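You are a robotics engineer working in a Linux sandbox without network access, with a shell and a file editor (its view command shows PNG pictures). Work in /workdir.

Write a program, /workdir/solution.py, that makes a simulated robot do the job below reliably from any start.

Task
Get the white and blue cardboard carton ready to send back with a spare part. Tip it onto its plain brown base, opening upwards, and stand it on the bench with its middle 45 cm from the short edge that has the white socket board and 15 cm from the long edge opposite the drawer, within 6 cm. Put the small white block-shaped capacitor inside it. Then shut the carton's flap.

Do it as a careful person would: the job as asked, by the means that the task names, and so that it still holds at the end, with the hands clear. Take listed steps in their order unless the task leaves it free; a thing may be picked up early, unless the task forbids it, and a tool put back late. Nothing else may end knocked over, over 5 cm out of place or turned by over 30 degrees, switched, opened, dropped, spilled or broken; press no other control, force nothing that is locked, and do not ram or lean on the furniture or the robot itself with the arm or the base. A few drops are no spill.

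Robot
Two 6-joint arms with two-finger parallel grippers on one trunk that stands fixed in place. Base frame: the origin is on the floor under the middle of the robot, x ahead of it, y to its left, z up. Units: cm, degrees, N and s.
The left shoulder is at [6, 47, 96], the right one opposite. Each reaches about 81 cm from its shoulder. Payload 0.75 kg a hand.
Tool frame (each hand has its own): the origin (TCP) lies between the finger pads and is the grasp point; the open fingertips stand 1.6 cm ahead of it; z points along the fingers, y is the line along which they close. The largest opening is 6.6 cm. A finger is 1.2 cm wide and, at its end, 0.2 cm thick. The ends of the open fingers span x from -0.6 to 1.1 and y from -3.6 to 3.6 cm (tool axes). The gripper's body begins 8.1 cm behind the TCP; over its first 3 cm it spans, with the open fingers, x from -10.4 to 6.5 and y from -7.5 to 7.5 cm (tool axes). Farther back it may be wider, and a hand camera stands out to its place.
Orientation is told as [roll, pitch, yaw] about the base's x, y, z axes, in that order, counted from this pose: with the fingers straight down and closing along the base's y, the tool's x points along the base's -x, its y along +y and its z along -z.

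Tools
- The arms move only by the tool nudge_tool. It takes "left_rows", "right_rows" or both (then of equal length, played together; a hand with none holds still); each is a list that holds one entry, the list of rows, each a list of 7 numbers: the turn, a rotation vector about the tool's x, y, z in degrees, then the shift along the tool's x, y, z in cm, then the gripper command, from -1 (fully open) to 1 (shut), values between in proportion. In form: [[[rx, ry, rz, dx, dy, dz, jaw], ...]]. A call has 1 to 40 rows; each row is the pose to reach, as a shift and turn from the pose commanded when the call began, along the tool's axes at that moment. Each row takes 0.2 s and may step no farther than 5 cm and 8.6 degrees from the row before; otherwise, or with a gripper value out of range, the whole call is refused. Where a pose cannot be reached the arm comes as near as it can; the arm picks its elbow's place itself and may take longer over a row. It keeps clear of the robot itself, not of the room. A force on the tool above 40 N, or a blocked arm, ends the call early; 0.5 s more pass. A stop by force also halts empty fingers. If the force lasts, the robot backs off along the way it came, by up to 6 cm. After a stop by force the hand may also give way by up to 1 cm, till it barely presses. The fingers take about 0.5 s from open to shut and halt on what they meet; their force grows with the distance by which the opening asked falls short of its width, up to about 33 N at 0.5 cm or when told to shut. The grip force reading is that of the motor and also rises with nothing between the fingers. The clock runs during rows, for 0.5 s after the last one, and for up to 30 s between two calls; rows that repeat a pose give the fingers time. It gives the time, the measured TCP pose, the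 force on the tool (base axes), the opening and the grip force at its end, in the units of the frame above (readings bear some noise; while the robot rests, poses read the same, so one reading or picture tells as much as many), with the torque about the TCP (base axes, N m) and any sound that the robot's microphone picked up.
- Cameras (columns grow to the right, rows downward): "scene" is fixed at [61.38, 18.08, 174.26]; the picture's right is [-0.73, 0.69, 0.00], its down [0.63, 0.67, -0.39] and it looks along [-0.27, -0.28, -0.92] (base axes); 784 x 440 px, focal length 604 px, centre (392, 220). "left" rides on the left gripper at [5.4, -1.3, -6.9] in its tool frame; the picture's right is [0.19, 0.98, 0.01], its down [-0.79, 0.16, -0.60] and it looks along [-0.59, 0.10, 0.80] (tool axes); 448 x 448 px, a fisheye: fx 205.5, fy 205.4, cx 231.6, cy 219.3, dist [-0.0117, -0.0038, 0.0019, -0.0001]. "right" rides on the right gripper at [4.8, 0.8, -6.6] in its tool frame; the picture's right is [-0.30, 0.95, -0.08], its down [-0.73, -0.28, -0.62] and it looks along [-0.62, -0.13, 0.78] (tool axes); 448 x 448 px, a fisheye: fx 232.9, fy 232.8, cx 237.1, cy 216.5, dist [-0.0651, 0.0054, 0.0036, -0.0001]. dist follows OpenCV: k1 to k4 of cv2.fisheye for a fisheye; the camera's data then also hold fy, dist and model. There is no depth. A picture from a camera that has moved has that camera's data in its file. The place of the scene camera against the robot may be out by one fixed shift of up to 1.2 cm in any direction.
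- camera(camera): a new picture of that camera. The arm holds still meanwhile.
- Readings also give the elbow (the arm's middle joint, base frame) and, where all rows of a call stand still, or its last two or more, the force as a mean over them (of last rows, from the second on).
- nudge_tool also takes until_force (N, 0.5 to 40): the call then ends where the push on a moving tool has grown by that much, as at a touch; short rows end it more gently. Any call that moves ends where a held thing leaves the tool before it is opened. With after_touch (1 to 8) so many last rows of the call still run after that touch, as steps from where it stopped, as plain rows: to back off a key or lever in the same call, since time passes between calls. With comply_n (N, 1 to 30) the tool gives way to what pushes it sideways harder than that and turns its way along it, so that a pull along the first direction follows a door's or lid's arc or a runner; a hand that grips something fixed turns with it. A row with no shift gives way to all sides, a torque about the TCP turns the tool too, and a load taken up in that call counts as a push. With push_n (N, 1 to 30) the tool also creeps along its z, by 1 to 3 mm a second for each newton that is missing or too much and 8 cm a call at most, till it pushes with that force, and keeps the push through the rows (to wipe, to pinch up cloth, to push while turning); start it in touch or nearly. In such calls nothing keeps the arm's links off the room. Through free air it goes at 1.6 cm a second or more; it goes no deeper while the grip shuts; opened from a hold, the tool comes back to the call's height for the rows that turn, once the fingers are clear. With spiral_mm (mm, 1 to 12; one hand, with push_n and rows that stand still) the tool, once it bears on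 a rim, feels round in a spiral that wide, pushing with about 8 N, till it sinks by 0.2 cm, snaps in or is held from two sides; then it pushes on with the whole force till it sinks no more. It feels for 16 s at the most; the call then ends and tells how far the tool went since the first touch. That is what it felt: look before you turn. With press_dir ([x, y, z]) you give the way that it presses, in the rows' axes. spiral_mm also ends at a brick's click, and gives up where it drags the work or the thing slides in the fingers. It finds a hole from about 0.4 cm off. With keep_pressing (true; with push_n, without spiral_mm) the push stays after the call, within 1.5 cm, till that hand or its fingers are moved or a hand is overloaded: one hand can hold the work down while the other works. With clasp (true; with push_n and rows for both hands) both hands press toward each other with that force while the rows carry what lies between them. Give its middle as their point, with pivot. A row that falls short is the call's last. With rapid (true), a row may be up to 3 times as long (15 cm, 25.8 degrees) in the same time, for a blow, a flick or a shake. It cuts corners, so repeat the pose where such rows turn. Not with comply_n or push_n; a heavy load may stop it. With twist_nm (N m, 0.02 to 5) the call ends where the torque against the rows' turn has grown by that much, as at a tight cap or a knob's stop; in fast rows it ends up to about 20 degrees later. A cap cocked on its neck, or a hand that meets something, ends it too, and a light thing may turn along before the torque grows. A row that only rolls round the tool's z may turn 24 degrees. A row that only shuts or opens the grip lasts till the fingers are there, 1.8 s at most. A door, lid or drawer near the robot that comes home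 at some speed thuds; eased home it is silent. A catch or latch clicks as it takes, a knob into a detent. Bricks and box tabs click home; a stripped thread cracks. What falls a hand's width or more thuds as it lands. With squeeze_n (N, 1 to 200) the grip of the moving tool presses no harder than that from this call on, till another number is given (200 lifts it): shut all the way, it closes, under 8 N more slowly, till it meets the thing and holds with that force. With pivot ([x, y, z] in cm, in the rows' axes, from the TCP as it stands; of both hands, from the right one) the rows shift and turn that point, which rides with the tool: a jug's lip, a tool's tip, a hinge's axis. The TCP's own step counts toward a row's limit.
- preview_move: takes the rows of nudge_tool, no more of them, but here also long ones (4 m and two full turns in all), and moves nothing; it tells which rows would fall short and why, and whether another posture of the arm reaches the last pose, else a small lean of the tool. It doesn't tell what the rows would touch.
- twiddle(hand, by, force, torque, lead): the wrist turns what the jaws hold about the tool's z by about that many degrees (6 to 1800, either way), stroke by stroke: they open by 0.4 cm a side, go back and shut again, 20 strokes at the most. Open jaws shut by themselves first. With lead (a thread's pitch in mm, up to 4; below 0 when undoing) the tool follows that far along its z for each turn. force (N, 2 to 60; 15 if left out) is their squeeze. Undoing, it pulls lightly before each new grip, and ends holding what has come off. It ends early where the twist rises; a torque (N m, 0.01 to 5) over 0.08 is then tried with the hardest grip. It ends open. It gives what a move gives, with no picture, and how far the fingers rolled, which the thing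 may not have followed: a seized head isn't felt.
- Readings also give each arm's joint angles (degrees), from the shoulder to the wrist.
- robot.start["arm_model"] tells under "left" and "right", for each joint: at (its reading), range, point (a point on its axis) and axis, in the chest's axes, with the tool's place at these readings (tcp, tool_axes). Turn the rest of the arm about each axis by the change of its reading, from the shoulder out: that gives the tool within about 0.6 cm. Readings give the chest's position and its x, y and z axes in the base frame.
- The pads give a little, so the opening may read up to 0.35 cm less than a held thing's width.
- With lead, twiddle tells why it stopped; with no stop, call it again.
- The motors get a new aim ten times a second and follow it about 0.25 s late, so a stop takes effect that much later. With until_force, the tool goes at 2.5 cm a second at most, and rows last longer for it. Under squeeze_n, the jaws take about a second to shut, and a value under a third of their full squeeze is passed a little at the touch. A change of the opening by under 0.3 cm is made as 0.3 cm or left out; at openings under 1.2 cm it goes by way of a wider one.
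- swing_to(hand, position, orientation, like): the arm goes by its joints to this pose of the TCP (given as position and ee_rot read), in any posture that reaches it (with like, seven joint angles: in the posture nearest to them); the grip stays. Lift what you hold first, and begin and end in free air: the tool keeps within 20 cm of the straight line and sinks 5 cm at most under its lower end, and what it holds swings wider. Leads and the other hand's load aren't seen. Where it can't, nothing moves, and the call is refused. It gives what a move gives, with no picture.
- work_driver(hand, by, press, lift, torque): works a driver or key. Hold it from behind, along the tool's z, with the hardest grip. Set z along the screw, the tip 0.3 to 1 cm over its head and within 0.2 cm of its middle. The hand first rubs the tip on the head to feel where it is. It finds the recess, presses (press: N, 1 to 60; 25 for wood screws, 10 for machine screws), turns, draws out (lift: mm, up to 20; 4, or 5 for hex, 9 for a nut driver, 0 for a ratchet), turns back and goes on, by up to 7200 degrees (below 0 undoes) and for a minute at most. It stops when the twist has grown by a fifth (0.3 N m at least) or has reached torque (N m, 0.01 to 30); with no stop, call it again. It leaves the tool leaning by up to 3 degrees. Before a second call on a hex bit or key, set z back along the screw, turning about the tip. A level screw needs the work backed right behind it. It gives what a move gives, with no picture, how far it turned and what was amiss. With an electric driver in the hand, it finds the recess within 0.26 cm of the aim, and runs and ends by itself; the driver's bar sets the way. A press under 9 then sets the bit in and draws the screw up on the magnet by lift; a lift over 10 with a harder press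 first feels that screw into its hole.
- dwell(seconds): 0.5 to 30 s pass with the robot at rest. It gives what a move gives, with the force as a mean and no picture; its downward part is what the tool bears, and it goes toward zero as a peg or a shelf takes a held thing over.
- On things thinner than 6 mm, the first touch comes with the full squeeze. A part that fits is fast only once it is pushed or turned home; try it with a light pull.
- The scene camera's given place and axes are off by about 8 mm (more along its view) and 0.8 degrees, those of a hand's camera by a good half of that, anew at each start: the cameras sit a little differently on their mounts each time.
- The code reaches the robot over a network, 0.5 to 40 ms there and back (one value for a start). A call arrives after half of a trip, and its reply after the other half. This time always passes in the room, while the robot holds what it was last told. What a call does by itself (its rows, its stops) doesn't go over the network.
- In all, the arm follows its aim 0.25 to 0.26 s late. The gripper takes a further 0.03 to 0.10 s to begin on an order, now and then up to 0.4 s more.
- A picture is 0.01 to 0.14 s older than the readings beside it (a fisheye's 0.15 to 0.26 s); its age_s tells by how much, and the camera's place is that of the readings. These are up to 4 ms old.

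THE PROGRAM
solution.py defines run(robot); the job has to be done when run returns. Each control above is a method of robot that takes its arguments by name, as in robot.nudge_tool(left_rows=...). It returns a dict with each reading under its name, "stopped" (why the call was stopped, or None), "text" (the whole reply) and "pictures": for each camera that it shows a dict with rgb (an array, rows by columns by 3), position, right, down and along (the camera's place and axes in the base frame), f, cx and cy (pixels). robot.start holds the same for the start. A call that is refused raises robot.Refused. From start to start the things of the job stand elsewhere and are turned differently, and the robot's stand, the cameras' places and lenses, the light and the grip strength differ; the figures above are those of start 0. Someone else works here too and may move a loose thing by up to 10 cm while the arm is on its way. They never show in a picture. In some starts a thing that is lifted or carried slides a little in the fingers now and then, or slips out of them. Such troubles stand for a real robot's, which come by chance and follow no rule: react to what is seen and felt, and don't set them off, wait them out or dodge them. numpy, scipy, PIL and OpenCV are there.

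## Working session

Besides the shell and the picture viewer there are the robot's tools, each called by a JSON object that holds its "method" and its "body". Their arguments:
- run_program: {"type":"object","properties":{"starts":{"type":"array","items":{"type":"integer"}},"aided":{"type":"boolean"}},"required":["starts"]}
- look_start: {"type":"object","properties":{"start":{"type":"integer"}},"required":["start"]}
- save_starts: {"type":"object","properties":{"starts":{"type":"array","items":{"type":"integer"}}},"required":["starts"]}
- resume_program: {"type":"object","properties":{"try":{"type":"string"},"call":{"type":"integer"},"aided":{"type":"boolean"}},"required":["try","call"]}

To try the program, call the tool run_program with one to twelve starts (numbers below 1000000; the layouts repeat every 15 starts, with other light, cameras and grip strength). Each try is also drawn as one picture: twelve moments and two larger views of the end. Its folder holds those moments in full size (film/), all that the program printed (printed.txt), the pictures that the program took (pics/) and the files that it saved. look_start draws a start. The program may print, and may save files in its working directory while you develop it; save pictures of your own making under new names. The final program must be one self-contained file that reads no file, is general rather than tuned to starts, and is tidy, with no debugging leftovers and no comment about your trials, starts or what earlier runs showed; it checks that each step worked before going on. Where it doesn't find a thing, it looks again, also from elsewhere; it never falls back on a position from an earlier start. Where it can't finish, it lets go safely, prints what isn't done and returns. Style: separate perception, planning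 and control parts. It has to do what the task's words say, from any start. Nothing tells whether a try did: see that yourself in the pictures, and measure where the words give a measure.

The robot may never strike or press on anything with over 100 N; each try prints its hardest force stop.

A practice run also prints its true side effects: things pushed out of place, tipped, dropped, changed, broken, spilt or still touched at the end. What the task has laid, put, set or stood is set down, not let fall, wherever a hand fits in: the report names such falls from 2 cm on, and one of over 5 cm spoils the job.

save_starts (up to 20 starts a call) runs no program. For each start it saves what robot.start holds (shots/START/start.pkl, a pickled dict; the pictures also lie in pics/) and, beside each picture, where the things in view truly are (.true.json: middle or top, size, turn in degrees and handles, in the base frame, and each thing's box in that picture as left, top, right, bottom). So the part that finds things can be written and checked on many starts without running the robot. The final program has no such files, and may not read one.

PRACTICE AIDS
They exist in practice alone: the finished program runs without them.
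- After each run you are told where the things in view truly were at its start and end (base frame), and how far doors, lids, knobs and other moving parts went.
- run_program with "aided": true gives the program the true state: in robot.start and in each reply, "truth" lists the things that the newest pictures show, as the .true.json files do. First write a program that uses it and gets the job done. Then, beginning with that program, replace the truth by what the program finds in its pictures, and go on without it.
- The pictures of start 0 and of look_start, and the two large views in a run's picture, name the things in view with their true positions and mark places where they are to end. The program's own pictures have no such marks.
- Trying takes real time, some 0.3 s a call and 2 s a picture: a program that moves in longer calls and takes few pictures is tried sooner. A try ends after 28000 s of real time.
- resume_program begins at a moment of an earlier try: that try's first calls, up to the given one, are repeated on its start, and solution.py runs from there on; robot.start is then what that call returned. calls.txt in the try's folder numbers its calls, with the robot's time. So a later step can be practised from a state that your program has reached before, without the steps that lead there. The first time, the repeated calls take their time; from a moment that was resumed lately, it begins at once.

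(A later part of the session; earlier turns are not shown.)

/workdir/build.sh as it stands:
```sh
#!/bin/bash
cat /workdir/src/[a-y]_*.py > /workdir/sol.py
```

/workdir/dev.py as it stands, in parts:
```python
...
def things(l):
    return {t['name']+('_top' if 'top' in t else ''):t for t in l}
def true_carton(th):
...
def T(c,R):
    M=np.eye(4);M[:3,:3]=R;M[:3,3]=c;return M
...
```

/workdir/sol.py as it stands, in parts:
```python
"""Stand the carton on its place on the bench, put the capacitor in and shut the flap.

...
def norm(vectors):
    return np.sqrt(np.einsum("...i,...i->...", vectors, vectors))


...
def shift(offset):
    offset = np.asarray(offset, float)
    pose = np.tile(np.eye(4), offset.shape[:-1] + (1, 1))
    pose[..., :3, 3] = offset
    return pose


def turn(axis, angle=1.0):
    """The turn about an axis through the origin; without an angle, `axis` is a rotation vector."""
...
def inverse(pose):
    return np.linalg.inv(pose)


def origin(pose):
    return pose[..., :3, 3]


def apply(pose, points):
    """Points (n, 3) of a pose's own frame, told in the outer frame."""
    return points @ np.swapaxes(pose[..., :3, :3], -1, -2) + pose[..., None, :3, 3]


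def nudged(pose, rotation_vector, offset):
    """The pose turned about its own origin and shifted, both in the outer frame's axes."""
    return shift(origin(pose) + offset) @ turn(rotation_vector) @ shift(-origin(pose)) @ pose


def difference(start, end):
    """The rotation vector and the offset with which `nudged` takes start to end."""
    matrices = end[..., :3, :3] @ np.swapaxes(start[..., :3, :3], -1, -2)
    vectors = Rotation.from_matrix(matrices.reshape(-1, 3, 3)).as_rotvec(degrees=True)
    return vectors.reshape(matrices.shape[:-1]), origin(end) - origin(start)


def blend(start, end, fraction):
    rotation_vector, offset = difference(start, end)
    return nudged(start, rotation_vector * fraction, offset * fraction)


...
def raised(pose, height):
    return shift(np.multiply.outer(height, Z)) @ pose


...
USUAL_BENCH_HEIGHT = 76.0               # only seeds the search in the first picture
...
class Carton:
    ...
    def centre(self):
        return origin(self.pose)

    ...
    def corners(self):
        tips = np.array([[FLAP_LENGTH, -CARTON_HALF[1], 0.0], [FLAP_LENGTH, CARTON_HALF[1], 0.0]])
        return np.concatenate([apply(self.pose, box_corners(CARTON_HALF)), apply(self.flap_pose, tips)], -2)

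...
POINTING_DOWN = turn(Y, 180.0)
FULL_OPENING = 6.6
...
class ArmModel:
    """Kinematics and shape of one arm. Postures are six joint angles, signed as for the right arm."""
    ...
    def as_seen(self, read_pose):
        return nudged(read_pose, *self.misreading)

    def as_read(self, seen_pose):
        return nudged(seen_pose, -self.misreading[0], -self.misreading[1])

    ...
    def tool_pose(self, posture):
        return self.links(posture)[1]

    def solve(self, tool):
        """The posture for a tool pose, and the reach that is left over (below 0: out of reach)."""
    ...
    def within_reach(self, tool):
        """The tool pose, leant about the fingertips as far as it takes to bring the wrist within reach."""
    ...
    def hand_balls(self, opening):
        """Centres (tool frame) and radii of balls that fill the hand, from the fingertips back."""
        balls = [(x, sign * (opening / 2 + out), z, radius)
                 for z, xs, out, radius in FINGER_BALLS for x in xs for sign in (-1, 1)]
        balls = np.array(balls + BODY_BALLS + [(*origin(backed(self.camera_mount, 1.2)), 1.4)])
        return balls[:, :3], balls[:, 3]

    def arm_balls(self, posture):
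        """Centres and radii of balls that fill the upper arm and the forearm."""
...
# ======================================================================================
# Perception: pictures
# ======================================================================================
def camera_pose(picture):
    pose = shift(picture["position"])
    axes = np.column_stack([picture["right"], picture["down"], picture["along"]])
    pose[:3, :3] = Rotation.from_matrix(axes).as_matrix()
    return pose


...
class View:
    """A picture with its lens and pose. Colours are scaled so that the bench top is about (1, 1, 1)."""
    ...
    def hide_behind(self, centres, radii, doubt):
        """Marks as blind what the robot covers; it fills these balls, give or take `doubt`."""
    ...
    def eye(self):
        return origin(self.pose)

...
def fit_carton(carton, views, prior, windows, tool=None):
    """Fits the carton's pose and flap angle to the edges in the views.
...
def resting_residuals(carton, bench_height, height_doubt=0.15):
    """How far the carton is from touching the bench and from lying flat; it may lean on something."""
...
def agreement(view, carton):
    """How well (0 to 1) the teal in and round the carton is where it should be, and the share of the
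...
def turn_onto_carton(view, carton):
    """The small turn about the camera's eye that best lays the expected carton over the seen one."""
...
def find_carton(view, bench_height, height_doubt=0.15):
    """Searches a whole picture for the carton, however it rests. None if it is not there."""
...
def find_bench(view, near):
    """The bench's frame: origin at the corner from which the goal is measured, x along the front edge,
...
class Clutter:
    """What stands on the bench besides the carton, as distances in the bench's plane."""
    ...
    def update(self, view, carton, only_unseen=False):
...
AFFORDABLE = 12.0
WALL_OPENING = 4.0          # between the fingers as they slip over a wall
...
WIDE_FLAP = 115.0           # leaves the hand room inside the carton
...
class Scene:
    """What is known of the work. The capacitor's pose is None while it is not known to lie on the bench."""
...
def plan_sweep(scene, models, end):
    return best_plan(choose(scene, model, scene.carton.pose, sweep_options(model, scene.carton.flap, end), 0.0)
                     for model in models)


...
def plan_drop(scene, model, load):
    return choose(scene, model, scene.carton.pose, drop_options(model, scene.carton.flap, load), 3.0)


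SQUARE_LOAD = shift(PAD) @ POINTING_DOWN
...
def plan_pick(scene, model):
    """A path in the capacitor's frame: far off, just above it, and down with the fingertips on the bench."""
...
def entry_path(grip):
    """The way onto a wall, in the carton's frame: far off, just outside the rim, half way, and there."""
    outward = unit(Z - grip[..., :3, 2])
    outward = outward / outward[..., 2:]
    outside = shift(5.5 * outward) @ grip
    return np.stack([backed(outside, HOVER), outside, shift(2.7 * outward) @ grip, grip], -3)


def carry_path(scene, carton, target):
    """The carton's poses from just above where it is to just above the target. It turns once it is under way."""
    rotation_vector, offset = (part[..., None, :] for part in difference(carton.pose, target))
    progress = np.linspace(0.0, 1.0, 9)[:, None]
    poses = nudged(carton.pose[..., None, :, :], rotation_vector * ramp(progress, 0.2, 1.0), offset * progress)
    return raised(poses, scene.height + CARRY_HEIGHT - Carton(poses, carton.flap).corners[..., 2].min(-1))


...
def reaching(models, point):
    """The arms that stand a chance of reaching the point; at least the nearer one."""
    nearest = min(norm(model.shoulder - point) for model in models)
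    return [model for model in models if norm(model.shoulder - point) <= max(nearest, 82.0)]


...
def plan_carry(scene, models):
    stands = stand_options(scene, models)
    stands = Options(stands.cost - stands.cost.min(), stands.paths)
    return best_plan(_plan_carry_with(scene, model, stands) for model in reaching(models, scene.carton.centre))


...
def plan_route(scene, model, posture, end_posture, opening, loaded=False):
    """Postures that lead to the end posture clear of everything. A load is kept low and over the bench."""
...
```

```bash
cd /workdir && cat > src/f_control.py <<'E'


# ======================================================================================
# Control
# ======================================================================================

class Setback(Exception):
    """A step went wrong; a fresh look and another try may mend it."""


class Arm:
    """Moves one arm. Its methods take tool poses as the scene camera sees them."""

    MOST_ROWS, MOST_TURN = 40, 100.0        # in one call
    FAST, STEADY, SLOW, CREEP = (3.5, 7.0), (1.5, 4.0), (0.8, 3.0), (0.25, 2.0)     # cm and degrees a row
    TOUCH_FORCE = 6.0

    def __init__(self, robot, side):
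        self.robot = robot
        self.side = side
        self.readings = robot.start
        self.command = self.read_pose
        self.jaw = -1.0
        shoulder = (np.array(robot.start["chest position"])
                    + np.array(robot.start["arm_model"][side]["point"][1]) @ np.array(robot.start["chest axes"]))
        self.model = ArmModel(side, shoulder, inverse(self.read_pose) @ camera_pose(robot.start["pictures"][side]))

    @property
    def read_pose(self):
        roll, pitch, yaw = self.readings[self.side + "_ee_rot"]
        return shift(self.readings[self.side + "_position"]) @ turn(Z, yaw) @ turn(Y, pitch) @ turn(X, roll) @ POINTING_DOWN

    @property
    def pose(self):
        return self.model.as_seen(self.read_pose)

    @property
    def posture(self):
        return self.model.posture(self.readings)

    @property
    def opening(self):
        return self.readings[self.side + "_width"]

    def balls(self):
        """Centres and radii of balls that fill the arm and the hand as they stand; the camera's comes last."""
        (links, link_radii), (hand, hand_radii) = self.model.arm_balls(self.posture), self.model.hand_balls(self.opening)
        return np.vstack([links, apply(self.pose, hand)]), np.r_[link_radii, hand_radii]

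    def _play(self, commands, **options):
        """Sends the poses as rows. Returns why the robot stopped early, or None."""
        while len(commands):
            rotation_vectors, offsets = difference(np.eye(4), inverse(self.command) @ commands[:self.MOST_ROWS])
            count = max(int(np.cumprod(norm(rotation_vectors) < self.MOST_TURN).sum()), 1)
            rows = np.column_stack([rotation_vectors, offsets, np.full(len(offsets), self.jaw)])[:count]
            self.readings = self.robot.nudge_tool(**{self.side + "_rows": [rows.tolist()]}, **options)
            self.command, commands = commands[count - 1], commands[count:]
            rotation_vector, offset = difference(self.read_pose, self.command)
            if self.readings["stopped"] or norm(offset) > 3.5 or norm(rotation_vector) > 10.0:
                self.command = self.read_pose
                return self.readings["stopped"] or "the arm fell short of its aim"
        return None

    def _move(self, commands):
        stopped = self._play(np.concatenate([commands, commands[-1:]]))
        if stopped:
            raise Setback(stopped)

    @staticmethod
    def _paced(pose_at, pace):
        """Poses along a way from fraction 0 to 1, no farther apart than the pace allows."""
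        count = 1
        while True:
            poses = pose_at(np.linspace(0.0, 1.0, count + 1)[:, None])
            rotation_vectors, offsets = difference(poses[:-1], poses[1:])
            excess = max(norm(offsets).max() / pace[0], norm(rotation_vectors).max() / pace[1])
            if excess <= 1.0 and count > 1:
                return poses[1:]
            count = max(count + 1, int(count * excess))

    def _lines(self, poses, pace):
        """Commands for straight lines through the poses. They lead by as much as the soft joints now trail."""
        lead = difference(self.read_pose, self.command)
        lead = np.clip(lead[0], -3.0, 3.0), np.clip(lead[1], -1.5, 1.5)
        aims = [self.command] + [nudged(self.model.as_read(pose), *lead) for pose in poses]
        commands = [self._paced(lambda fraction: blend(a, b, fraction), pace) for a, b in zip(aims, aims[1:])]
        return np.array([self.model.within_reach(command) for command in np.concatenate(commands)])

    def swing(self, route, pace=FAST):
        """Goes through postures by turning the joints evenly."""
        route = [self.model.solve(self.command)[0], *route]
        commands = [self._paced(lambda fraction: self.model.tool_pose(a + (b - a) * fraction), pace)
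                    for a, b in zip(route, route[1:]) if np.abs(b - a).max() > 0.5]
        if commands:
            self._move(np.concatenate(commands))

    def glide(self, poses, pace=STEADY):
        self._move(self._lines(poses, pace))

    def settle(self, pose):
        """Works off what friction has left between the tool and the pose."""
        for _ in range(3):
            if norm(origin(pose) - origin(self.pose)) > 0.3:
                self.glide([pose], self.SLOW)

    def touch(self, pose, beyond):
        """Creeps down to the pose, and at most `beyond` farther, till something takes the tool's push."""
        self.glide([raised(pose, min(1.2, self.pose[2, 3] - pose[2, 3]))], self.SLOW)
        return self._play(self._lines([raised(pose, -beyond)], self.CREEP), until_force=self.TOUCH_FORCE) is not None

    def grip(self, opening):
        jaw = 1.0 - 2.0 * min(opening / FULL_OPENING, 1.0)
        if jaw != self.jaw:
            self.jaw = jaw
            self._play(np.array([self.command] * 3))
E
cat > src/g_job.py <<'E'


# ======================================================================================
# Keeping track of the scene
# ======================================================================================

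def nearness_residuals(pose, expected, degrees, centimetres):
    rotation_vector, offset = difference(expected, pose)
    return np.r_[rotation_vector / degrees, offset / centimetres]


class Eyes:
    """Takes pictures and brings the scene and the arms' misreadings up to date."""

    def __init__(self, robot, arms):
        self.robot = robot
        self.arms = arms

    def scene_view(self):
        view = View(self.robot.camera(camera="scene")["pictures"]["scene"])
        for arm in self.arms:
            view.hide_behind(*arm.balls(), 1.5)
        return view

    def hand_view(self, arm):
        view = View(self.robot.camera(camera=arm.side)["pictures"][arm.side])
        view.pose = arm.pose @ arm.model.camera_mount
        centres, radii = arm.balls()
        view.hide_behind(centres[:-1], radii[:-1], 0.6)
        return view

    def first_look(self):
        view = self.scene_view()
        carton = find_carton(view, USUAL_BENCH_HEIGHT, 1.0)
        bench = find_bench(view, np.r_[carton.centre[:2], carton.corners[:, 2].min()])
        return Scene(bench, Clutter(bench), carton)

    def survey(self, scene):
        """Finds the carton and the clutter while the arms are out of the way."""
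        view = self.scene_view()
        scene.carton = find_carton(view, scene.height)
        scene.clutter.update(view, scene.carton)

    def _refit(self, arm, expected, prior):
        """Fits the carton and the hand's pose to both cameras. None if the carton is not about where expected."""
        views = [self.scene_view(), self.hand_view(arm)]
        correction = turn_onto_carton(views[1], expected)
        views[1].pose = correction @ views[1].pose

        def residuals(carton, tool):
            return np.r_[prior(carton, tool), (carton.flap - expected.flap) / 8, nearness_residuals(tool, arm.pose, 3.0, 1.2)]

        carton, tool = fit_carton(expected, views, residuals, (8, 8, 6, 5, 4, 3, 2, 2), correction @ arm.pose)
        (far_match, far_share), (near_match, _) = (agreement(view, carton) for view in views)
        rotation_vector, offset = difference(arm.read_pose, tool)
        if near_match < 0.75 or (far_match < 0.6 and far_share > 0.4) or norm(rotation_vector) > 12 or norm(offset) > 5:
            return None
        arm.model.misreading = rotation_vector, offset
        return carton

    def check_carton(self, scene, arm):
        """Makes sure that the carton still rests where it was seen."""
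        def prior(carton, _):
            return np.r_[nearness_residuals(carton.pose, scene.carton.pose, 2.0, 0.3), resting_residuals(carton, scene.height)]

        carton = self._refit(arm, scene.carton, prior)
        if carton is None:
            raise Setback("the carton is no longer where it was")
        scene.carton = carton

    def check_hold(self, scene, arm, hold):
        """The tool's pose in the frame of the carton that it carries; None if it is not seen in the hand."""
        carton = self._refit(arm, Carton(arm.pose @ inverse(hold), scene.carton.flap),
                             lambda carton, tool: nearness_residuals(carton.pose @ hold, tool, 5.0, 0.6))
        if carton is None:
            return None
        scene.carton = carton
        return inverse(carton.pose) @ arm.pose


# ======================================================================================
# The job
# ======================================================================================

def affordable(plan, deed):
    if plan.cost > AFFORDABLE:
        raise Setback(f"no safe way was found to {deed}")
    return plan


class Job:
    MOST_STEPS = 14

    def __init__(self, robot):
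        self.arms = {side: Arm(robot, side) for side in ("left", "right")}
        self.models = [arm.model for arm in self.arms.values()]
        self.eyes = Eyes(robot, list(self.arms.values()))
        self.scene = None
        self.filled = False

    def do(self):
        self.park()
        self.scene = self.eyes.first_look()
        for _ in range(self.MOST_STEPS):
            try:
                self.park()
                self.eyes.survey(self.scene)
                step = self.next_step()
                if step is None:
                    return
                step()
            except Setback as setback:
                print("Setback:", setback)

    def next_step(self):
        scene = self.scene
        if scene.carton.tilt > 5.0 or scene.miss > 4.8:
            return self.stand_carton
        if not self.filled:
            return self.fill_carton if scene.carton.flap > WIDE_FLAP - 8 else self.widen_flap
        if scene.carton.flap > 3.0:
            return self.shut_flap
        return None

    def park(self):
        for arm in self.arms.values():
            if np.abs(arm.posture - arm.model.PARKED).max() > 5.0:
                arm.swing([arm.model.PARKED] if self.scene is None else
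                          plan_route(self.scene, arm.model, arm.posture, arm.model.PARKED, arm.opening)[1:])

    def travel(self, arm, pose, loaded=False):
        model = arm.model
        end = np.clip(model.solve(model.within_reach(model.as_read(pose)))[0], model.LOW, model.HIGH - 1)
        arm.swing(plan_route(self.scene, model, arm.posture, end, arm.opening, loaded)[1:], arm.STEADY if loaded else arm.FAST)

    def approach_carton(self, arm, path):
        """Brings the tool to the path's second pose, looking at the carton from the first two."""
        self.travel(arm, self.scene.carton.pose @ path[0])
        self.eyes.check_carton(self.scene, arm)
        arm.glide([self.scene.carton.pose @ path[1]])
        self.eyes.check_carton(self.scene, arm)
        arm.settle(self.scene.carton.pose @ path[1])

    def stand_carton(self):
        scene = self.scene
        plan = affordable(plan_carry(scene, self.models), "carry the carton")
        arm, hold = self.arms[plan.model.side], plan.hold
        arm.grip(WALL_OPENING)
        self.approach_carton(arm, plan.path)
        arm.glide(scene.carton.pose @ plan.path[2:], arm.SLOW)
        self.eyes.check_carton(scene, arm)
        arm.settle(scene.carton.pose @ plan.path[-1])
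        arm.grip(0.0)
        pinched = Carton(arm.pose @ inverse(hold), scene.carton.flap)
        arm.glide(carry_path(scene, pinched, plan.target)[:1] @ hold, arm.SLOW)
        hold = self.eyes.check_hold(scene, arm, hold)
        arm.glide(carry_path(scene, scene.carton, plan.target) @ hold)
        hold = self.eyes.check_hold(scene, arm, hold)
        arm.glide([raised(plan.target, 2.0) @ hold], arm.SLOW)
        hold = self.eyes.check_hold(scene, arm, hold)
        arm.touch(plan.target @ hold, 0.6)
        arm.grip(WALL_OPENING)
        scene.carton = replace(scene.carton, pose=plan.target)
        arm.glide(arm.pose @ inverse(hold) @ entry_path(hold)[1:2])

    def widen_flap(self):
        scene = self.scene
        plan = affordable(plan_sweep(scene, reaching(self.models, scene.carton.centre), WIDE_FLAP), "open the flap wider")
        arm = self.arms[plan.model.side]
        arm.grip(0.0)
        self.approach_carton(arm, plan.path)
        arm.glide(scene.carton.pose @ plan.path[2:-1], arm.SLOW)
        arm.settle(scene.carton.pose @ plan.path[-2])
        scene.carton = replace(scene.carton, flap=WIDE_FLAP)
        arm.glide(scene.carton.pose @ plan.path[-1:])

    def shut_flap(self):
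        scene = self.scene
        plan = affordable(plan_sweep(scene, reaching(self.models, scene.carton.centre), 0.0), "shut the flap")
        arm = self.arms[plan.model.side]
        arm.grip(0.0)
        self.approach_carton(arm, plan.path)
        arm.glide(scene.carton.pose @ plan.path[2:-2], arm.SLOW)
        arm.touch(scene.carton.pose @ plan.path[-2], 0.8)
        scene.carton = replace(scene.carton, flap=0.0)
        arm.glide(scene.carton.pose @ plan.path[-1:])

    def fill_carton(self):
        scene = self.scene
        self.eyes.find_capacitor(scene)
        model = min(reaching(self.models, scene.carton.centre),
                    key=lambda model: plan_pick(scene, model).cost + plan_drop(scene, model, SQUARE_LOAD).cost)
        arm, pick = self.arms[model.side], affordable(plan_pick(scene, model), "take the capacitor")
        arm.grip(pick.opening)
        self.travel(arm, scene.capacitor @ pick.path[0])
        self.eyes.check_capacitor(scene, arm)
        arm.glide([scene.capacitor @ pick.path[1]])
        self.eyes.check_capacitor(scene, arm)
        arm.settle(scene.capacitor @ pick.path[1])
        arm.touch(scene.capacitor @ pick.path[2], 0.5)
        arm.grip(0.0)
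        load = inverse(arm.pose) @ scene.capacitor
        scene.capacitor = None
        arm.glide([raised(arm.pose, 4.0)], arm.SLOW)
        if arm.opening < 1.0:
            raise Setback("the fingers missed the capacitor")
        drop = plan_drop(scene, model, load)
        self.travel(arm, scene.carton.pose @ drop.path[0], loaded=True)
        self.eyes.check_carton(scene, arm)
        arm.settle(scene.carton.pose @ drop.path[0])
        arm.glide([scene.carton.pose @ drop.path[1]], arm.SLOW)
        self.eyes.check_carton(scene, arm)
        arm.touch(scene.carton.pose @ drop.path[2], 0.2)
        arm.grip(arm.opening + 1.0)
        arm.glide(scene.carton.pose @ drop.path[1::-1], arm.SLOW)
        self.eyes.check_carton(scene, arm)
        self.filled = True


def run(robot):
    Job(robot).do()
E
cat > src/z_dev.py <<'E'


# ---- development wrapper ----
import pickle as _pickle, sys as _sys, time as _time, os as _os, traceback as _tb
_sys.path.insert(0, '/workdir')
import dev as _dev
np.set_printoptions(precision=1, suppress=True, linewidth=220)
_LOG = []; _TH = {}
def _true():
    if 'torch carton' in _TH and 'carton flap' in _TH:
        c, R, f = _dev.true_carton(_TH); return Carton(_dev.T(c, R), f)
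class _Spy:
    def __init__(s, r):
        s.r = r; s.Refused = r.Refused; s.start = dict(r.start); s.n = 0
        if 'arm_model' not in s.start or 'left' not in s.start.get('pictures', {}):
            s.start.update(r.dwell(seconds=.5)); s.start['arm_model'] = _dev.load(0)[0]['arm_model']
            s.start['pictures'] = {c: r.camera(camera=c)['pictures'][c] for c in ('left', 'right', 'scene')}
        _TH.update(_dev.things(s.start.get('truth', [])))
    def dwell(s, **k):
        s.n += 1; return s.r.dwell(**k)
    def camera(s, **k):
        s.n += 1; r = s.r.camera(**k); _TH.update(_dev.things(r.get('truth', []))); s.pic = r['pictures'][k['camera']]; return r
    def nudge_tool(s, **k):
        s.n += 1; l = s.r.nudge_tool(**k); d = 'left' if 'left_rows' in k else 'right'
        who = [f.name for f in _tb.extract_stack() if not f.name.startswith('_') and f.name not in ('nudge_tool', 'w')][-2:]
        print(' ', s.n, '.'.join(who), d[0], len(k[d + '_rows'][0]), 't', l['time_s'], np.array(l[d + '_position']), 'F', np.round(l[d + '_force']), 'w', l[d + '_width'], l['stopped'] or '',
              *[x for x in l['text'].split('\n') if not x.startswith(('left_', 'right_', 'chest', 'time_s', 'truth', 'right joints', 'left joints'))])
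        return l
def _wrap(owner, name, after):
    f = owner[name] if isinstance(owner, dict) else getattr(owner, name)
    def w(*a, **k):
        r = f(*a, **k); after(r, *a); return r
    owner.__setitem__(name, w) if isinstance(owner, dict) else setattr(owner, name, w)
def _cart(k):
    if k is None: return 'NONE'
    t = _true(); o = f'{k.centre} tilt {k.tilt:.1f} flap {k.flap:.1f}'
    if t is not None:
        a, b = difference(t.pose, k.pose); o += f' | true low {t.corners[:8, 2].min():.1f} tilt {t.tilt:.1f} flap {t.flap} err {a}{b}'
    return o
def _logview(v, eyes, arm=None):
    _LOG.append(dict(pic=eyes.robot.pic, pose=v.pose.copy(), blind=v.blind > .1, th=dict(_TH), n=eyes.robot.n, who=[f.name for f in _tb.extract_stack()][-8:],
                     side=arm and arm.side, read=arm and arm.read_pose, tool=arm and arm.pose, opening=arm and arm.opening,
                     scene=_JOB.scene and (_JOB.scene.bench, _JOB.scene.carton.pose, _JOB.scene.carton.flap, _JOB.scene.capacitor)))
_wrap(Eyes, 'scene_view', _logview); _wrap(Eyes, 'hand_view', _logview)
_AG = []
_wrap(globals(), 'agreement', lambda r, *a: _AG.append(r))
def _refit(r, e, arm, exp, *a):
    _LOG[-1]['expected'] = (exp.pose, exp.flap); _LOG[-1]['fit'] = r and (r.pose, r.flap, arm.pose)
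    print('  refit', len(_LOG) - 1, np.round(np.array(_AG[-2:]).ravel() * 100), _cart(r), 'mis', *arm.model.misreading)
_wrap(Eyes, '_refit', _refit)
_wrap(Eyes, 'survey', lambda r, e, sc, *a: print('SURVEY', len(_LOG) - 1, _cart(sc.carton), 'bench %.1f miss %.1f' % (sc.height, sc.miss), 'cup', sc.clutter.cup))
_wrap(globals(), 'affordable', lambda r, p, deed: print('PLAN', deed, p.model.side, '%.1f' % p.cost, 'z', p.path[-1][:3, 2]))
_wrap(globals(), 'plan_drop', lambda r, *a: print('  drop %.1f' % r.cost))
exec(open('/workdir/src/z_extra.txt').read())
_init = Job.__init__
def _jinit(s, r):
    global _JOB; _JOB = s; _init(s, r)
Job.__init__ = _jinit
_run = run
def run(robot):
    t = _time.time()
    try: _run(_Spy(robot))
    finally:
        _pickle.dump(_LOG, open('log.pkl', 'wb')); print('real', round(_time.time() - t))
E
cat > src/z_extra.txt <<'E'
def _fc(self, scene):
    c = _TH['fan capacitor']; scene.capacitor = shift(scene.carton.centre - _true().centre + c['centre']) @ turn(Z, c['yaw'])
def _cc(self, scene, arm):
    self.hand_view(arm); _fc(self, scene)
Eyes.find_capacitor = _fc; Eyes.check_capacitor = _cc
Job.MOST_STEPS = 7
E
cat > mk.sh <<'E'
#!/bin/bash
cd /workdir; ./build.sh; cat sol.py src/z_dev.py > solution.py; python -c "import solution"
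E
chmod +x mk.sh; ./mk.sh
```

```text
(no output)
```

{"method": "run_program", "body": {"starts": [0,3], "aided": true}}

```text
start 0: the program ran to its end; ended at 239 s after 120 calls; force stops 0; side effects: none; picture: runs/012_start0/film.png
truly, at the start (base frame, cm): torch carton middle [45.8, 5.2, 79.3], turned 141.0 degrees; bench back strip top [81.7, -27.6, 75.8], turned 141.0 degrees; fan capacitor middle [48.7, -10.8, 76.7], turned 112.0 degrees; torch carton top [45.8, 5.2, 76.0], turned 141.0 degrees; carton flap middle [49.0, 2.5, 88.2], turned to 81.7 degrees (shut 0.0, open 150.0); plastic cup middle [36.9, 12.2, 80.4], turned 176.0 degrees
truly, at the end (base frame, cm): torch carton middle [63.2, -10.3, 79.3], turned 132.0 degrees; bench back strip top [81.7, -27.6, 75.8], turned 141.0 degrees; fan capacitor middle [66.9, -10.8, 76.9], turned 178.0 degrees; torch carton top [63.2, -10.3, 76.0], turned 132.0 degrees; carton flap middle [69.6, -17.6, 85.5], turned to 150.0 degrees (shut 0.0, open 150.0); insulating tape middle [65.5, 2.1, 76.8], turned 98.0 degrees; spirit pad tin middle [75.9, -4.7, 76.8], turned 104.0 degrees; plastic cup middle [36.9, 12.2, 80.4], turned 176.0 degrees; tape roll middle [85.4, 2.7, 78.1], turned 133.0 degrees; fan rotor middle [67.2, 19.3, 77.5], turned -151.0 degrees; red screwdriver middle [87.4, 21.4, 76.7], turned 56.0 degrees
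truly, parts that move: carton flap turns from 0 (shut) to 150 (open) degrees: 81.7 at the start, 81.7 to 150 on the way, 150 at the end
 57.8 -12.8  86.3] F [5. 5. 5.] w 0.0 
  94 shut_flap.glide r 4 t 178.3 [ 56.6 -13.4  86.7] F [16. 13. -5.] w 0.0 
  95 park.swing r 26 t 184.2 [ 19.6 -47.3 119.5] F [ 6.  3. 11.] w 0.0 
SURVEY 38 [ 64.1 -11.3  79.2] tilt 0.1 flap 149.0 | true low 75.8 tilt 0.1 flap 150.0 err [-0.1 -0.2  1.1][ 0.6 -0.2 -0.1] bench 75.8 miss 3.0 cup [ 7.  14.6]
PLAN shut the flap right 1.0 z [-0.6 -0.3 -0.7]
  97 travel.swing r 25 t 192.7 [ 61.8 -21.9  93.5] F [-11.  -8.   2.] w 0.0 
  refit 40 [100.  91. 100.  56.] [ 64.1 -11.3  79.2] tilt 0.1 flap 149.5 | true low 75.8 tilt 0.1 flap 150.0 err [-0.1 -0.2  1.1][ 0.6 -0.2 -0.1] mis [-0.2  0.4  0.6] [ 0.8 -0.5 -0.6]
  100 approach_carton.glide r 8 t 195.2 [ 67.7 -22.7  86.3] F [-22. -12.   5.] w 0.0 
  refit 42 [ 99.  77. 100.  25.] [ 64.6 -11.8  79.8] tilt 6.1 flap 151.9 | true low 75.8 tilt 12.9 flap 150.0 err [-4.6 -5.   1.8][ 0.6 -0.2 -0.5] mis [-3.7 -2.2  1. ] [ 0.6 -0.1 -0.1]
  103 settle.glide r 5 t 197.1 [ 69.2 -24.3  85.4] F [-20.  -9.   3.] w 0.0 
  104 shut_flap.glide r 29 t 203.4 [ 58.7 -14.4  87.2] F [17. 14. -0.] w 0.0 
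  105 touch.glide r 4 t 204.7 [ 57.8 -12.9  87.1] F [13. 10.  1.] w 0.0 
  106 shut_flap.touch r 11 t 207.4 [ 57.9 -12.7  85.7] F [5. 4. 5.] w 0.0 
  107 shut_flap.glide r 4 t 208.8 [ 56.5 -13.2  86.4] F [15. 12. -7.] w 0.0 
  108 park.swing r 26 t 214.6 [ 19.5 -47.5 119.5] F [ 7.  2. 11.] w 0.0 
SURVEY 43 [ 63.9 -10.9  79.2] tilt 0.1 flap 149.0 | true low 75.8 tilt 0.2 flap 150.0 err [0.2 0.  0.9][ 0.5 -0.1 -0.1] bench 75.8 miss 3.3 cup [ 7.  14.6]
PLAN shut the flap right 1.0 z [-0.6 -0.3 -0.7]
  110 travel.swing r 25 t 223.0 [ 61.5 -21.7  93.3] F [-17. -12.   1.] w 0.0 
  refit 45 [100.  92. 100.  56.] [ 63.9 -10.9  79.2] tilt 0.2 flap 149.2 | true low 75.8 tilt 0.2 flap 150.0 err [ 0.2 -0.1  0.9][ 0.5 -0.1 -0.1] mis [-0.4 -0.   0.4] [ 0.6 -0.4 -0.5]
  113 approach_carton.glide r 8 t 225.5 [ 67.7 -22.4  86.3] F [-24. -14.   2.] w 0.0 
  refit 47 [99. 77. 99. 25.] [ 64.4 -11.4  79.8] tilt 5.9 flap 152.0 | true low 75.8 tilt 12.9 flap 150.0 err [-4.7 -5.3  1.5][ 0.5 -0.2 -0.5] mis [-4.  -2.8  1. ] [ 0.6 -0.1  0. ]
  116 settle.glide r 5 t 227.4 [ 69.  -24.1  85.2] F [-27. -12.   1.] w 0.0 
  117 shut_flap.glide r 29 t 233.7 [ 58.7 -13.9  87.3] F [16. 13. -0.] w 0.0 
  118 touch.glide r 4 t 235.0 [ 57.5 -12.5  86.5] F [14. 12.  1.] w 0.0 
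  119 shut_flap.touch r 9 t 237.4 [ 57.7 -12.3  85.8] F [4. 4. 6.] w 0.0 
  120 shut_flap.glide r 4 t 238.7 [ 56.5 -12.8  86.4] F [19. 17. -6.] w 0.0 
real 221

start 3: the program ran to its end; ended at 252 s after 127 calls; force stops 0; side effects: none; picture: runs/012_start3/film.png
truly, at the start (base frame, cm): torch carton middle [55.5, -4.4, 81.3], turned 54.0 degrees; bench back strip top [81.4, -34.5, 75.3], turned 136.0 degrees; fan capacitor middle [50.1, -14.7, 76.2], turned 16.0 degrees; torch carton top [53.5, -1.8, 81.2], turned 54.0 degrees; carton flap middle [60.7, -11.9, 76.4], turned to 92.7 degrees (shut 0.0, open 150.0); plastic cup middle [48.2, 8.4, 79.8], turned 79.0 degrees
truly, at the end (base frame, cm): torch carton middle [63.8, -17.5, 78.7], turned -180.0 degrees; fan capacitor middle [66.0, -19.1, 76.4], turned 0.0 degrees; torch carton top [63.8, -17.5, 75.5], turned -180.0 degrees; carton flap middle [73.5, -17.5, 85.0], turned to 150.0 degrees (shut 0.0, open 150.0); spirit pad tin middle [73.7, -10.1, 76.3], turned 166.0 degrees; insulating tape middle [74.5, -0.3, 76.3], turned 107.0 degrees; plastic cup middle [48.2, 8.4, 79.8], turned 79.0 degrees; tape roll middle [85.9, 0.1, 77.6], turned 137.0 degrees; fan rotor middle [72.5, 15.2, 77.0], turned -166.0 degrees
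truly, parts that move: carton flap turns from 0 (shut) to 150 (open) degrees: 92.7 at the start, 91.2 to 150 on the way, 150 at the end; iron mains switch turns from -12 (shut) to 12 (open) degrees: -12 at the start, -12 to -12 on the way, -12 at the end
. -12.   7.] w 0.0 
  refit 42 [93. 34. 91. 25.] [ 64.2 -16.9  80.6] tilt 0.2 flap 152.0 | true low 75.3 tilt 20.7 flap 150.0 err [ -0.3 -20.6  -4. ][-1.2  0.7  0.3] mis [ 8.1  0.1 -5. ] [-0.9 -1.1  1.5]
  109 settle.glide r 3 t 208.8 [ 76.9 -21.7  85.4] F [-23. -14.   7.] w 0.0 
  110 shut_flap.glide r 29 t 215.2 [ 61.5 -20.8  85.7] F [13. 10. -7.] w 0.0 
  111 touch.glide r 3 t 216.3 [ 60.6 -20.6  85.1] F [15. 10. -8.] w 0.0 
  112 shut_flap.touch r 8 t 218.8 [ 60.8 -20.5  85.3] F [-1. -1. -1.] w 0.0 stopped in row 8 (right hand): the force on the tool changed by as much as was asked; the commanded pose now lies on the row's line, as far along as the tool got stopped in row 8 (right hand): the force on the tool changed by as much as was asked; the commanded pose now lies on the row's line, as far along as the tool got
  113 shut_flap.glide r 3 t 220.0 [ 58.8 -20.6  86.1] F [14.  8. -9.] w 0.0 
  114 park.swing r 32 t 227.0 [ 18.9 -47.2 118.6] F [7. 2. 7.] w 0.0 
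SURVEY 43 [ 64.2 -17.2  80.5] tilt 0.2 flap 150.0 | true low 75.2 tilt 0.8 flap 150.0 err [ 0.2  0.6 -0.6][0.3 0.4 1.8] bench 77.1 miss 3.2 cup [13.8 20.2]
PLAN shut the flap right 5.0 z [-0.9  0.  -0.5]
  116 travel.swing r 30 t 236.1 [ 69.2 -21.6  91.3] F [1. 1. 5.] w 0.0 
  refit 45 [100.  41.  99.  47.] [ 64.1 -17.2  80.6] tilt 0.3 flap 149.5 | true low 75.2 tilt 0.8 flap 150.0 err [ 0.3  0.6 -0.7][0.2 0.4 1.9] mis [ 7.5  0.6 -5.3] [ 0.1 -0.9  1.6]
  119 approach_carton.glide r 8 t 238.7 [ 75.8 -20.9  84.8] F [-22. -11.   7.] w 0.0 
  refit 47 [93. 38. 89. 25.] [ 64.2 -16.9  80.6] tilt 0.3 flap 152.0 | true low 75.3 tilt 19.8 flap 150.0 err [ -0.2 -19.8  -3.9][-1.1  0.7  0.4] mis [ 7.6  1.1 -5.3] [-0.3 -1.3  1.4]
  122 settle.glide r 3 t 240.2 [ 76.1 -22.   85.5] F [-21. -13.   7.] w 0.0 
  123 settle.glide r 3 t 241.3 [ 76.1 -21.5  85.4] F [-19. -12.   6.] w 0.0 
  124 shut_flap.glide r 29 t 247.6 [ 60.7 -20.9  85.4] F [13.  8. -8.] w 0.0 
  125 touch.glide r 3 t 248.8 [ 59.9 -20.5  85.2] F [15.  8. -8.] w 0.0 
  126 shut_flap.touch r 9 t 251.3 [ 60.  -20.4  85.3] F [ 1. -1. -1.] w 0.0 stopped in row 9 (right hand): the force on the tool changed by as much as was asked; the commanded pose now lies on the row's line, as far along as the tool got stopped in row 9 (right hand): the force on the tool changed by as much as was asked; the commanded pose now lies on the row's line, as far along as the tool got
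  127 shut_flap.glide r 3 t 252.5 [ 58.2 -20.6  86. ] F [ 12.   9. -11.] w 0.0 
real 236
```

```bash
cd /workdir && sed -n 1,90p runs/012_start0/printed.txt | cut -c1-200
```

```text
  1 park.swing l 16 t 3.7 [ 19.6  47.2 118.5] F [ 6. -2. 12.] w 6.59 
  2 park.swing r 16 t 7.5 [ 19.3 -47.5 118.5] F [ 6.  3. 12.] w 6.59 
SURVEY 1 [46.2  4.6 79.2] tilt 0.2 flap 81.8 | true low 75.8 tilt 0.2 flap 81.7 err [-0.  -0.4  1.4][ 0.4 -0.6 -0.1] bench 75.8 miss 26.6 cup [ 7.  14.6]
PLAN carry the carton right 1.1 z [-0.5 -0.2 -0.8]
  5 stand_carton.grip r 3 t 15.2 [ 19.3 -47.5 118.5] F [ 5.  2. 11.] w 4.0 
  6 travel.swing r 28 t 21.5 [35.9 -0.5 94.2] F [ -8. -23.  -2.] w 4.0 
  refit 3 [ 98. 100. 100.  73.] [46.2  4.6 79.3] tilt 0.4 flap 82.0 | true low 75.8 tilt 0.2 flap 81.7 err [-0.2 -0.6  1.3][ 0.4 -0.6 -0. ] mis [-0.6 -0.2  0.5] [ 0.7 -0.9 -0.5]
  9 approach_carton.glide r 7 t 23.8 [39.8 -0.6 87.1] F [1. 4. 5.] w 4.0 
  refit 5 [98. 86. 98. 52.] [46.2  4.6 79.3] tilt 0.3 flap 81.7 | true low 75.8 tilt 0.2 flap 81.7 err [-0.1 -0.5  1.3][ 0.4 -0.6 -0. ] mis [-0.6  0.1  0.4] [ 0.8 -0.8 -0.3]
  12 settle.glide r 3 t 25.3 [39.6 -1.2 86.1] F [ 4. 11.  3.] w 4.0 
  13 settle.glide r 3 t 26.4 [39.6 -1.3 86.1] F [ -9. -16.  -2.] w 4.0 
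  14 settle.glide r 3 t 27.6 [39.7 -1.2 86.4] F [ -8. -17.  -2.] w 4.0 
  15 stand_carton.glide r 9 t 29.9 [41.3 -1.1 82.4] F [1. 5. 6.] w 4.0 
  refit 7 [97. 80. 97. 40.] [46.2  4.6 79.3] tilt 0.3 flap 81.6 | true low 75.8 tilt 0.2 flap 81.7 err [ 0.  -0.5  1.4][ 0.4 -0.6 -0. ] mis [-0.3  0.7 -0. ] [ 1.  -0.9 -0.3]
  18 settle.glide r 3 t 31.4 [41.1 -1.6 81.1] F [2. 6. 5.] w 4.0 
  19 stand_carton.grip r 3 t 32.8 [41.2 -1.6 81. ] F [-3. -6.  4.] w 0.01 
  20 stand_carton.glide r 5 t 34.3 [40.9 -2.2 81.3] F [-3. -6. -8.] w 0.01 
  refit 9 [97. 73. 96. 23.] [45.8  3.9 81.4] tilt 9.6 flap 83.2 | true low 75.9 tilt 9.3 flap 82.9 err [ 0.4 -0.   1. ][ 0.5 -0.5  0.7] mis [-0.6  0.5  0.6] [ 1.2 -0.8  0.4]
  23 stand_carton.glide r 27 t 40.6 [ 60.  -20.1  84.8] F [-24. -16.  -0.] w 0.01 
  refit 11 [100.  76.  97.  23.] [ 64.8 -13.5  83.3] tilt 3.1 flap 82.9 | true low 79.3 tilt 2.1 flap 82.9 err [1.  0.  1.2][ 0.6 -0.1  0.2] mis [-0.   1.4  0.5] [ 1.  -0.2 -0.1]
  26 stand_carton.glide r 4 t 42.3 [ 60.2 -20.9  83.6] F [-5. -3.  3.] w 0.01 
  refit 13 [99. 75. 97. 24.] [ 65.  -14.4  81.7] tilt 0.8 flap 82.5 | true low 78.1 tilt 0.2 flap 82.9 err [0.6 0.2 1.4][ 0.7 -0.1  0.1] mis [0.1 1.9 0.3] [ 1.  -0.2 -0.1]
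  29 touch.glide r 3 t 43.8 [ 60.  -21.4  82.4] F [6. 4. 5.] w 0.01 
  30 stand_carton.touch r 8 t 45.8 [ 60.  -21.5  81.3] F [-1. -2. -1.] w 0.01 stopped in row 8 (right hand): the force on the tool changed by as much as was asked; the commanded pose now lies on the r
  31 stand_carton.grip r 3 t 47.1 [ 59.9 -21.4  81.2] F [11.  8. -2.] w 4.0 
  32 stand_carton.glide r 5 t 48.7 [ 58.5 -21.   84.9] F [ -2.  -3. -10.] w 4.0 
  33 park.swing r 40 t 57.3 [ -1.9 -66.7 117.2] F [ -1. -10.   9.] w 4.0 
  34 park.swing r 30 t 63.9 [ 19.  -47.5 118.9] F [ -8.  -3. -12.] w 4.0 
SURVEY 14 [ 65.  -15.2  79.2] tilt 0.3 flap 83.5 | true low 75.8 tilt 0.2 flap 83.3 err [ 0.4 -0.   1.2][ 0.7 -0.1 -0.1] bench 75.8 miss 3.9 cup [ 7.  14.6]
PLAN open the flap wider right 0.6 z [-0.7 -0.3 -0.7]
  36 widen_flap.grip r 3 t 67.8 [ 19.  -47.5 118.9] F [ -6.   0. -11.] w 0.0 
  37 travel.swing r 28 t 74.0 [ 56.7 -14.2  96.2] F [-15. -16.   1.] w 0.0 
  refit 16 [ 99.  92. 100.  75.] [ 65.  -15.2  79.3] tilt 0.3 flap 83.6 | true low 75.8 tilt 0.2 flap 83.3 err [ 0.3 -0.1  1.2][ 0.7 -0.1 -0. ] mis [-0.  -0.1 -0.1] [ 0.9 -0.7 -0.5]
  40 approach_carton.glide r 8 t 76.5 [ 64.1 -14.8  91.1] F [-20. -16.   2.] w 0.0 
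  refit 18 [ 99.  78. 100.  52.] [ 65.  -15.2  79.3] tilt 0.4 flap 83.7 | true low 75.8 tilt 0.2 flap 83.3 err [ 0.3 -0.2  1.2][ 0.7 -0.1 -0. ] mis [-0.   0.4 -0. ] [ 1.  -0.6 -0.4]
  43 settle.glide r 3 t 78.0 [ 64.3 -15.1  91. ] F [-7. -4.  2.] w 0.0 
  44 widen_flap.glide r 16 t 81.8 [ 68.9 -19.   91.3] F [-28. -18.  -1.] w 0.0 
  45 widen_flap.glide r 4 t 83.1 [ 66.3 -17.9  91. ] F [26. 17. -4.] w 0.0 
  46 park.swing r 26 t 89.0 [ 19.5 -47.6 119.2] F [ 8.  2. 11.] w 0.0 
SURVEY 19 [ 65.  -15.2  79.2] tilt 0.2 flap 110.6 | true low 75.8 tilt 0.2 flap 111.3 err [0.3 0.1 1.2][ 0.7 -0.1 -0.1] bench 75.8 miss 3.9 cup [ 7.  14.6]
  drop 0.8
PLAN take the capacitor right 0.7 z [ 0.3  0.  -0.9]
  48 fill_carton.grip r 3 t 94.5 [ 19.5 -47.6 119.2] F [-1.  2. -5.] w 5.45 
  49 travel.swing r 19 t 99.0 [ 49.2 -20.5  98.5] F [-19.  -9.  -4.] w 5.45 
  50 travel.swing r 4 t 100.4 [ 49.7 -14.1  90.5] F [-20. -12.  -1.] w 5.45 
  52 fill_carton.glide r 8 t 102.6 [ 49.1 -10.5  81.7] F [-2. -2.  5.] w 5.45 
  54 settle.glide r 3 t 103.8 [ 48.8 -10.6  81.2] F [10.  6.  3.] w 5.45 
  55 touch.glide r 4 t 105.1 [ 48.8 -10.6  79.5] F [3. 1. 5.] w 5.45 
  56 fill_carton.touch r 9 t 106.9 [ 48.6 -10.6  78.5] F [-9. -5. -2.] w 5.45 stopped in row 6 (right hand): the force on the tool changed by as much as was asked; the commanded pose now lies on the r
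  57 fill_carton.grip r 3 t 108.2 [ 48.6 -10.6  78.5] F [-10.  -5.   0.] w 2.28 
  58 fill_carton.glide r 7 t 110.2 [ 48.1 -10.8  80.8] F [-3. -3. -9.] w 2.28 
  drop 0.5
  59 travel.swing r 37 t 118.5 [ 64.7 -15.   89.7] F [6. 4. 7.] w 2.27 
  refit 23 [99. 72. 98. 47.] [ 65.  -15.2  79.2] tilt 0.2 flap 110.7 | true low 75.8 tilt 0.2 flap 111.3 err [0.3 0.  1.2][ 0.7 -0.1 -0.1] mis [-0.2  1.5  1.1] [ 0.9 -0.6 -0.4]
  62 settle.glide r 3 t 120.0 [ 65.  -15.4  88.2] F [1. 2. 4.] w 2.27 
  63 fill_carton.glide r 7 t 122.0 [ 65.1 -15.4  83.6] F [7. 3. 6.] w 2.27 
  refit 25 [100.  72. 100.  43.] [ 65.  -15.2  79.2] tilt 0.3 flap 110.6 | true low 75.8 tilt 0.2 flap 111.3 err [0.4 0.1 1.3][ 0.7 -0.1 -0.1] mis [-0.1  2.2  1.8] [ 1.1 -0.7 -0.3]
  66 touch.glide r 5 t 123.8 [ 64.8 -15.2  80.8] F [5. 2. 4.] w 2.27 
  67 fill_carton.touch r 6 t 125.3 [ 64.8 -15.2  80. ] F [-1. -1. -0.] w 2.28 stopped in row 5 (right hand): the force on the tool changed by as much as was asked; the commanded pose now lies on the r
  68 fill_carton.grip r 3 t 126.4 [ 64.5 -15.3  79.9] F [-14.  -9.  -0.] w 3.28 
  69 fill_carton.glide r 12 t 129.3 [ 64.4 -15.2  86.1] F [ -3.  -1. -10.] w 3.28 
  refit 27 [100.  77. 100.  41.] [ 65.  -15.2  79.2] tilt 0.2 flap 110.6 | true low 75.8 tilt 0.2 flap 111.3 err [ 0.1 -0.2  1.3][ 0.7 -0.1 -0.1] mis [-0.3  2.4  1.8] [ 1.1 -0.7 -0.3]
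  72 park.swing r 17 t 133.9 [ 43.5 -40.2 117.7] F [17.  4. 11.] w 3.28 
  73 park.swing r 11 t 136.6 [ 19.7 -47.4 119.7] F [ 8.  2. 11.] w 3.28 
SURVEY 28 [ 65.  -15.2  79.2] tilt 0.2 flap 110.6 | true low 75.8 tilt 0.2 flap 111.3 err [ 0.  -0.2  1.2][ 0.7 -0.1 -0.1] bench 75.8 miss 3.9 cup [ 7.  14.6]
PLAN shut the flap right 0.9 z [-0.6 -0.3 -0.7]
  75 shut_flap.grip r 3 t 140.5 [ 19.5 -47.4 119.6] F [ 7.  2. 12.] w 0.0 
  76 travel.swing r 24 t 146.0 [ 61.5 -23.5  98.7] F [5. 2. 6.] w 0.0 
  refit 30 [100. 100. 100.  79.] [ 65.  -15.2  79.2] tilt 0.2 flap 110.6 | true low 75.8 tilt 0.2 flap 111.3 err [ 0.  -0.2  1.2][ 0.7 -0.1 -0.1] mis [0.1 0.8 0.6] [ 0.9 -0.7 -0.7]
  79 approach_carton.glide r 8 t 148.5 [ 67.4 -24.4  90.5] F [-22. -11.   1.] w 0.0 
  refit 32 [74. 75. 58. 29.] NONE mis [0.1 0.8 0.6] [ 0.9 -0.7 -0.7]
Setback: the carton is no longer where it was
  82 park.swing r 25 t 154.5 [ 19.6 -47.4 119.7] F [ 8.  3. 11.] w 0.0 
SURVEY 33 [ 64.2 -11.7  79.1] tilt 0.1 flap 148.6 | true low 75.8 tilt 0.3 flap 149.9 err [0.2 0.1 0.9][ 0.6 -0.2 -0.2] bench 75.8 miss 2.9 cup [ 7.  14.6]
PLAN shut the flap right 1.0 z [-0.6 -0.3 -0.7]
  84 travel.swing r 25 t 162.8 [ 61.9 -22.   93.8] F [-18. -12.   0.] w 0.0 
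  refit 35 [100.  91. 100.  55.] [ 64.2 -11.7  79.2] tilt 0.1 flap 149.3 | true low 75.8 tilt 0.3 flap 149.9 err [0.3 0.1 0.9][ 0.6 -0.2 -0.1] mis [0.1 0.8 0.7] [ 0.9 -0.6 -0.6]
  87 approach_carton.glide r 8 t 165.3 [ 67.9 -22.8  86.6] F [-23. -14.   2.] w 0.0 
  refit 37 [100.  77. 100.  27.] [ 64.6 -12.1  79.8] tilt 6.6 flap 151.4 | true low 75.9 tilt 10.6 flap 150.0 err [-2.7 -3.   1.3][ 0.5 -0.2 -0.4] mis [-2.3 -1.1  0.8] [ 0.7 -0.2 -0.3]
  90 settle.glide r 5 t 167.2 [ 69.3 -24.6  85.4] F [-27. -14.   2.] w 0.0 
  91 shut_flap.glide r 29 t 173.5 [ 58.9 -14.4  87.7] F [16. 13.  0.] w 0.0 
  92 touch.glide r 4 t 174.9 [ 57.7 -13.2  86.7] F [13. 11. -1.] w 0.0 
  93 shut_flap.touch r 8 t 177.0 [ 57.8 -12.8  86.3] F [5. 5. 5.] w 0.0 
  94 shut_flap.glide r 4 t 178.3 [ 56.6 -13.4  86.7] F [16. 13. -5.] w 0.0 
  95 park.swing r 26 t 184.2 [ 19.6 -47.3 119.5] F [ 6.  3. 11.] w 0.0 
SURVEY 38 [ 64.1 -11.3  79.2] tilt 0.1 flap 149.0 | true low 75.8 tilt 0.1 flap 150.0 err [-0.1 -0.2  1.1][ 0.6 -0.2 -0.1] bench 75.8 miss 3.0 cup [ 7.  14.6]
PLAN shut the flap right 1.0 z [-0.6 -0.3 -0.7]
  97 travel.swing r 25 t 192.7 [ 61.8 -21.9  93.5] F [-11.  -8.   2.] w 0.0 
  refit 40 [100.  91. 100.  56.] [ 64.1 -11.3  79.2] tilt 0.1 flap 149.5 | true low 75.8 tilt 0.1 flap 150.0 err [-0.1 -0.2  1.1][ 0.6 -0.2 -0.1] mis [-0.2  0.4  0.6] [ 0.8 -0.5 -0.6]
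  100 approach_carton.glide r 8 t 195.2 [ 67.7 -22.7  86.3] F [-22. -12.   5.] w 0.0 
```

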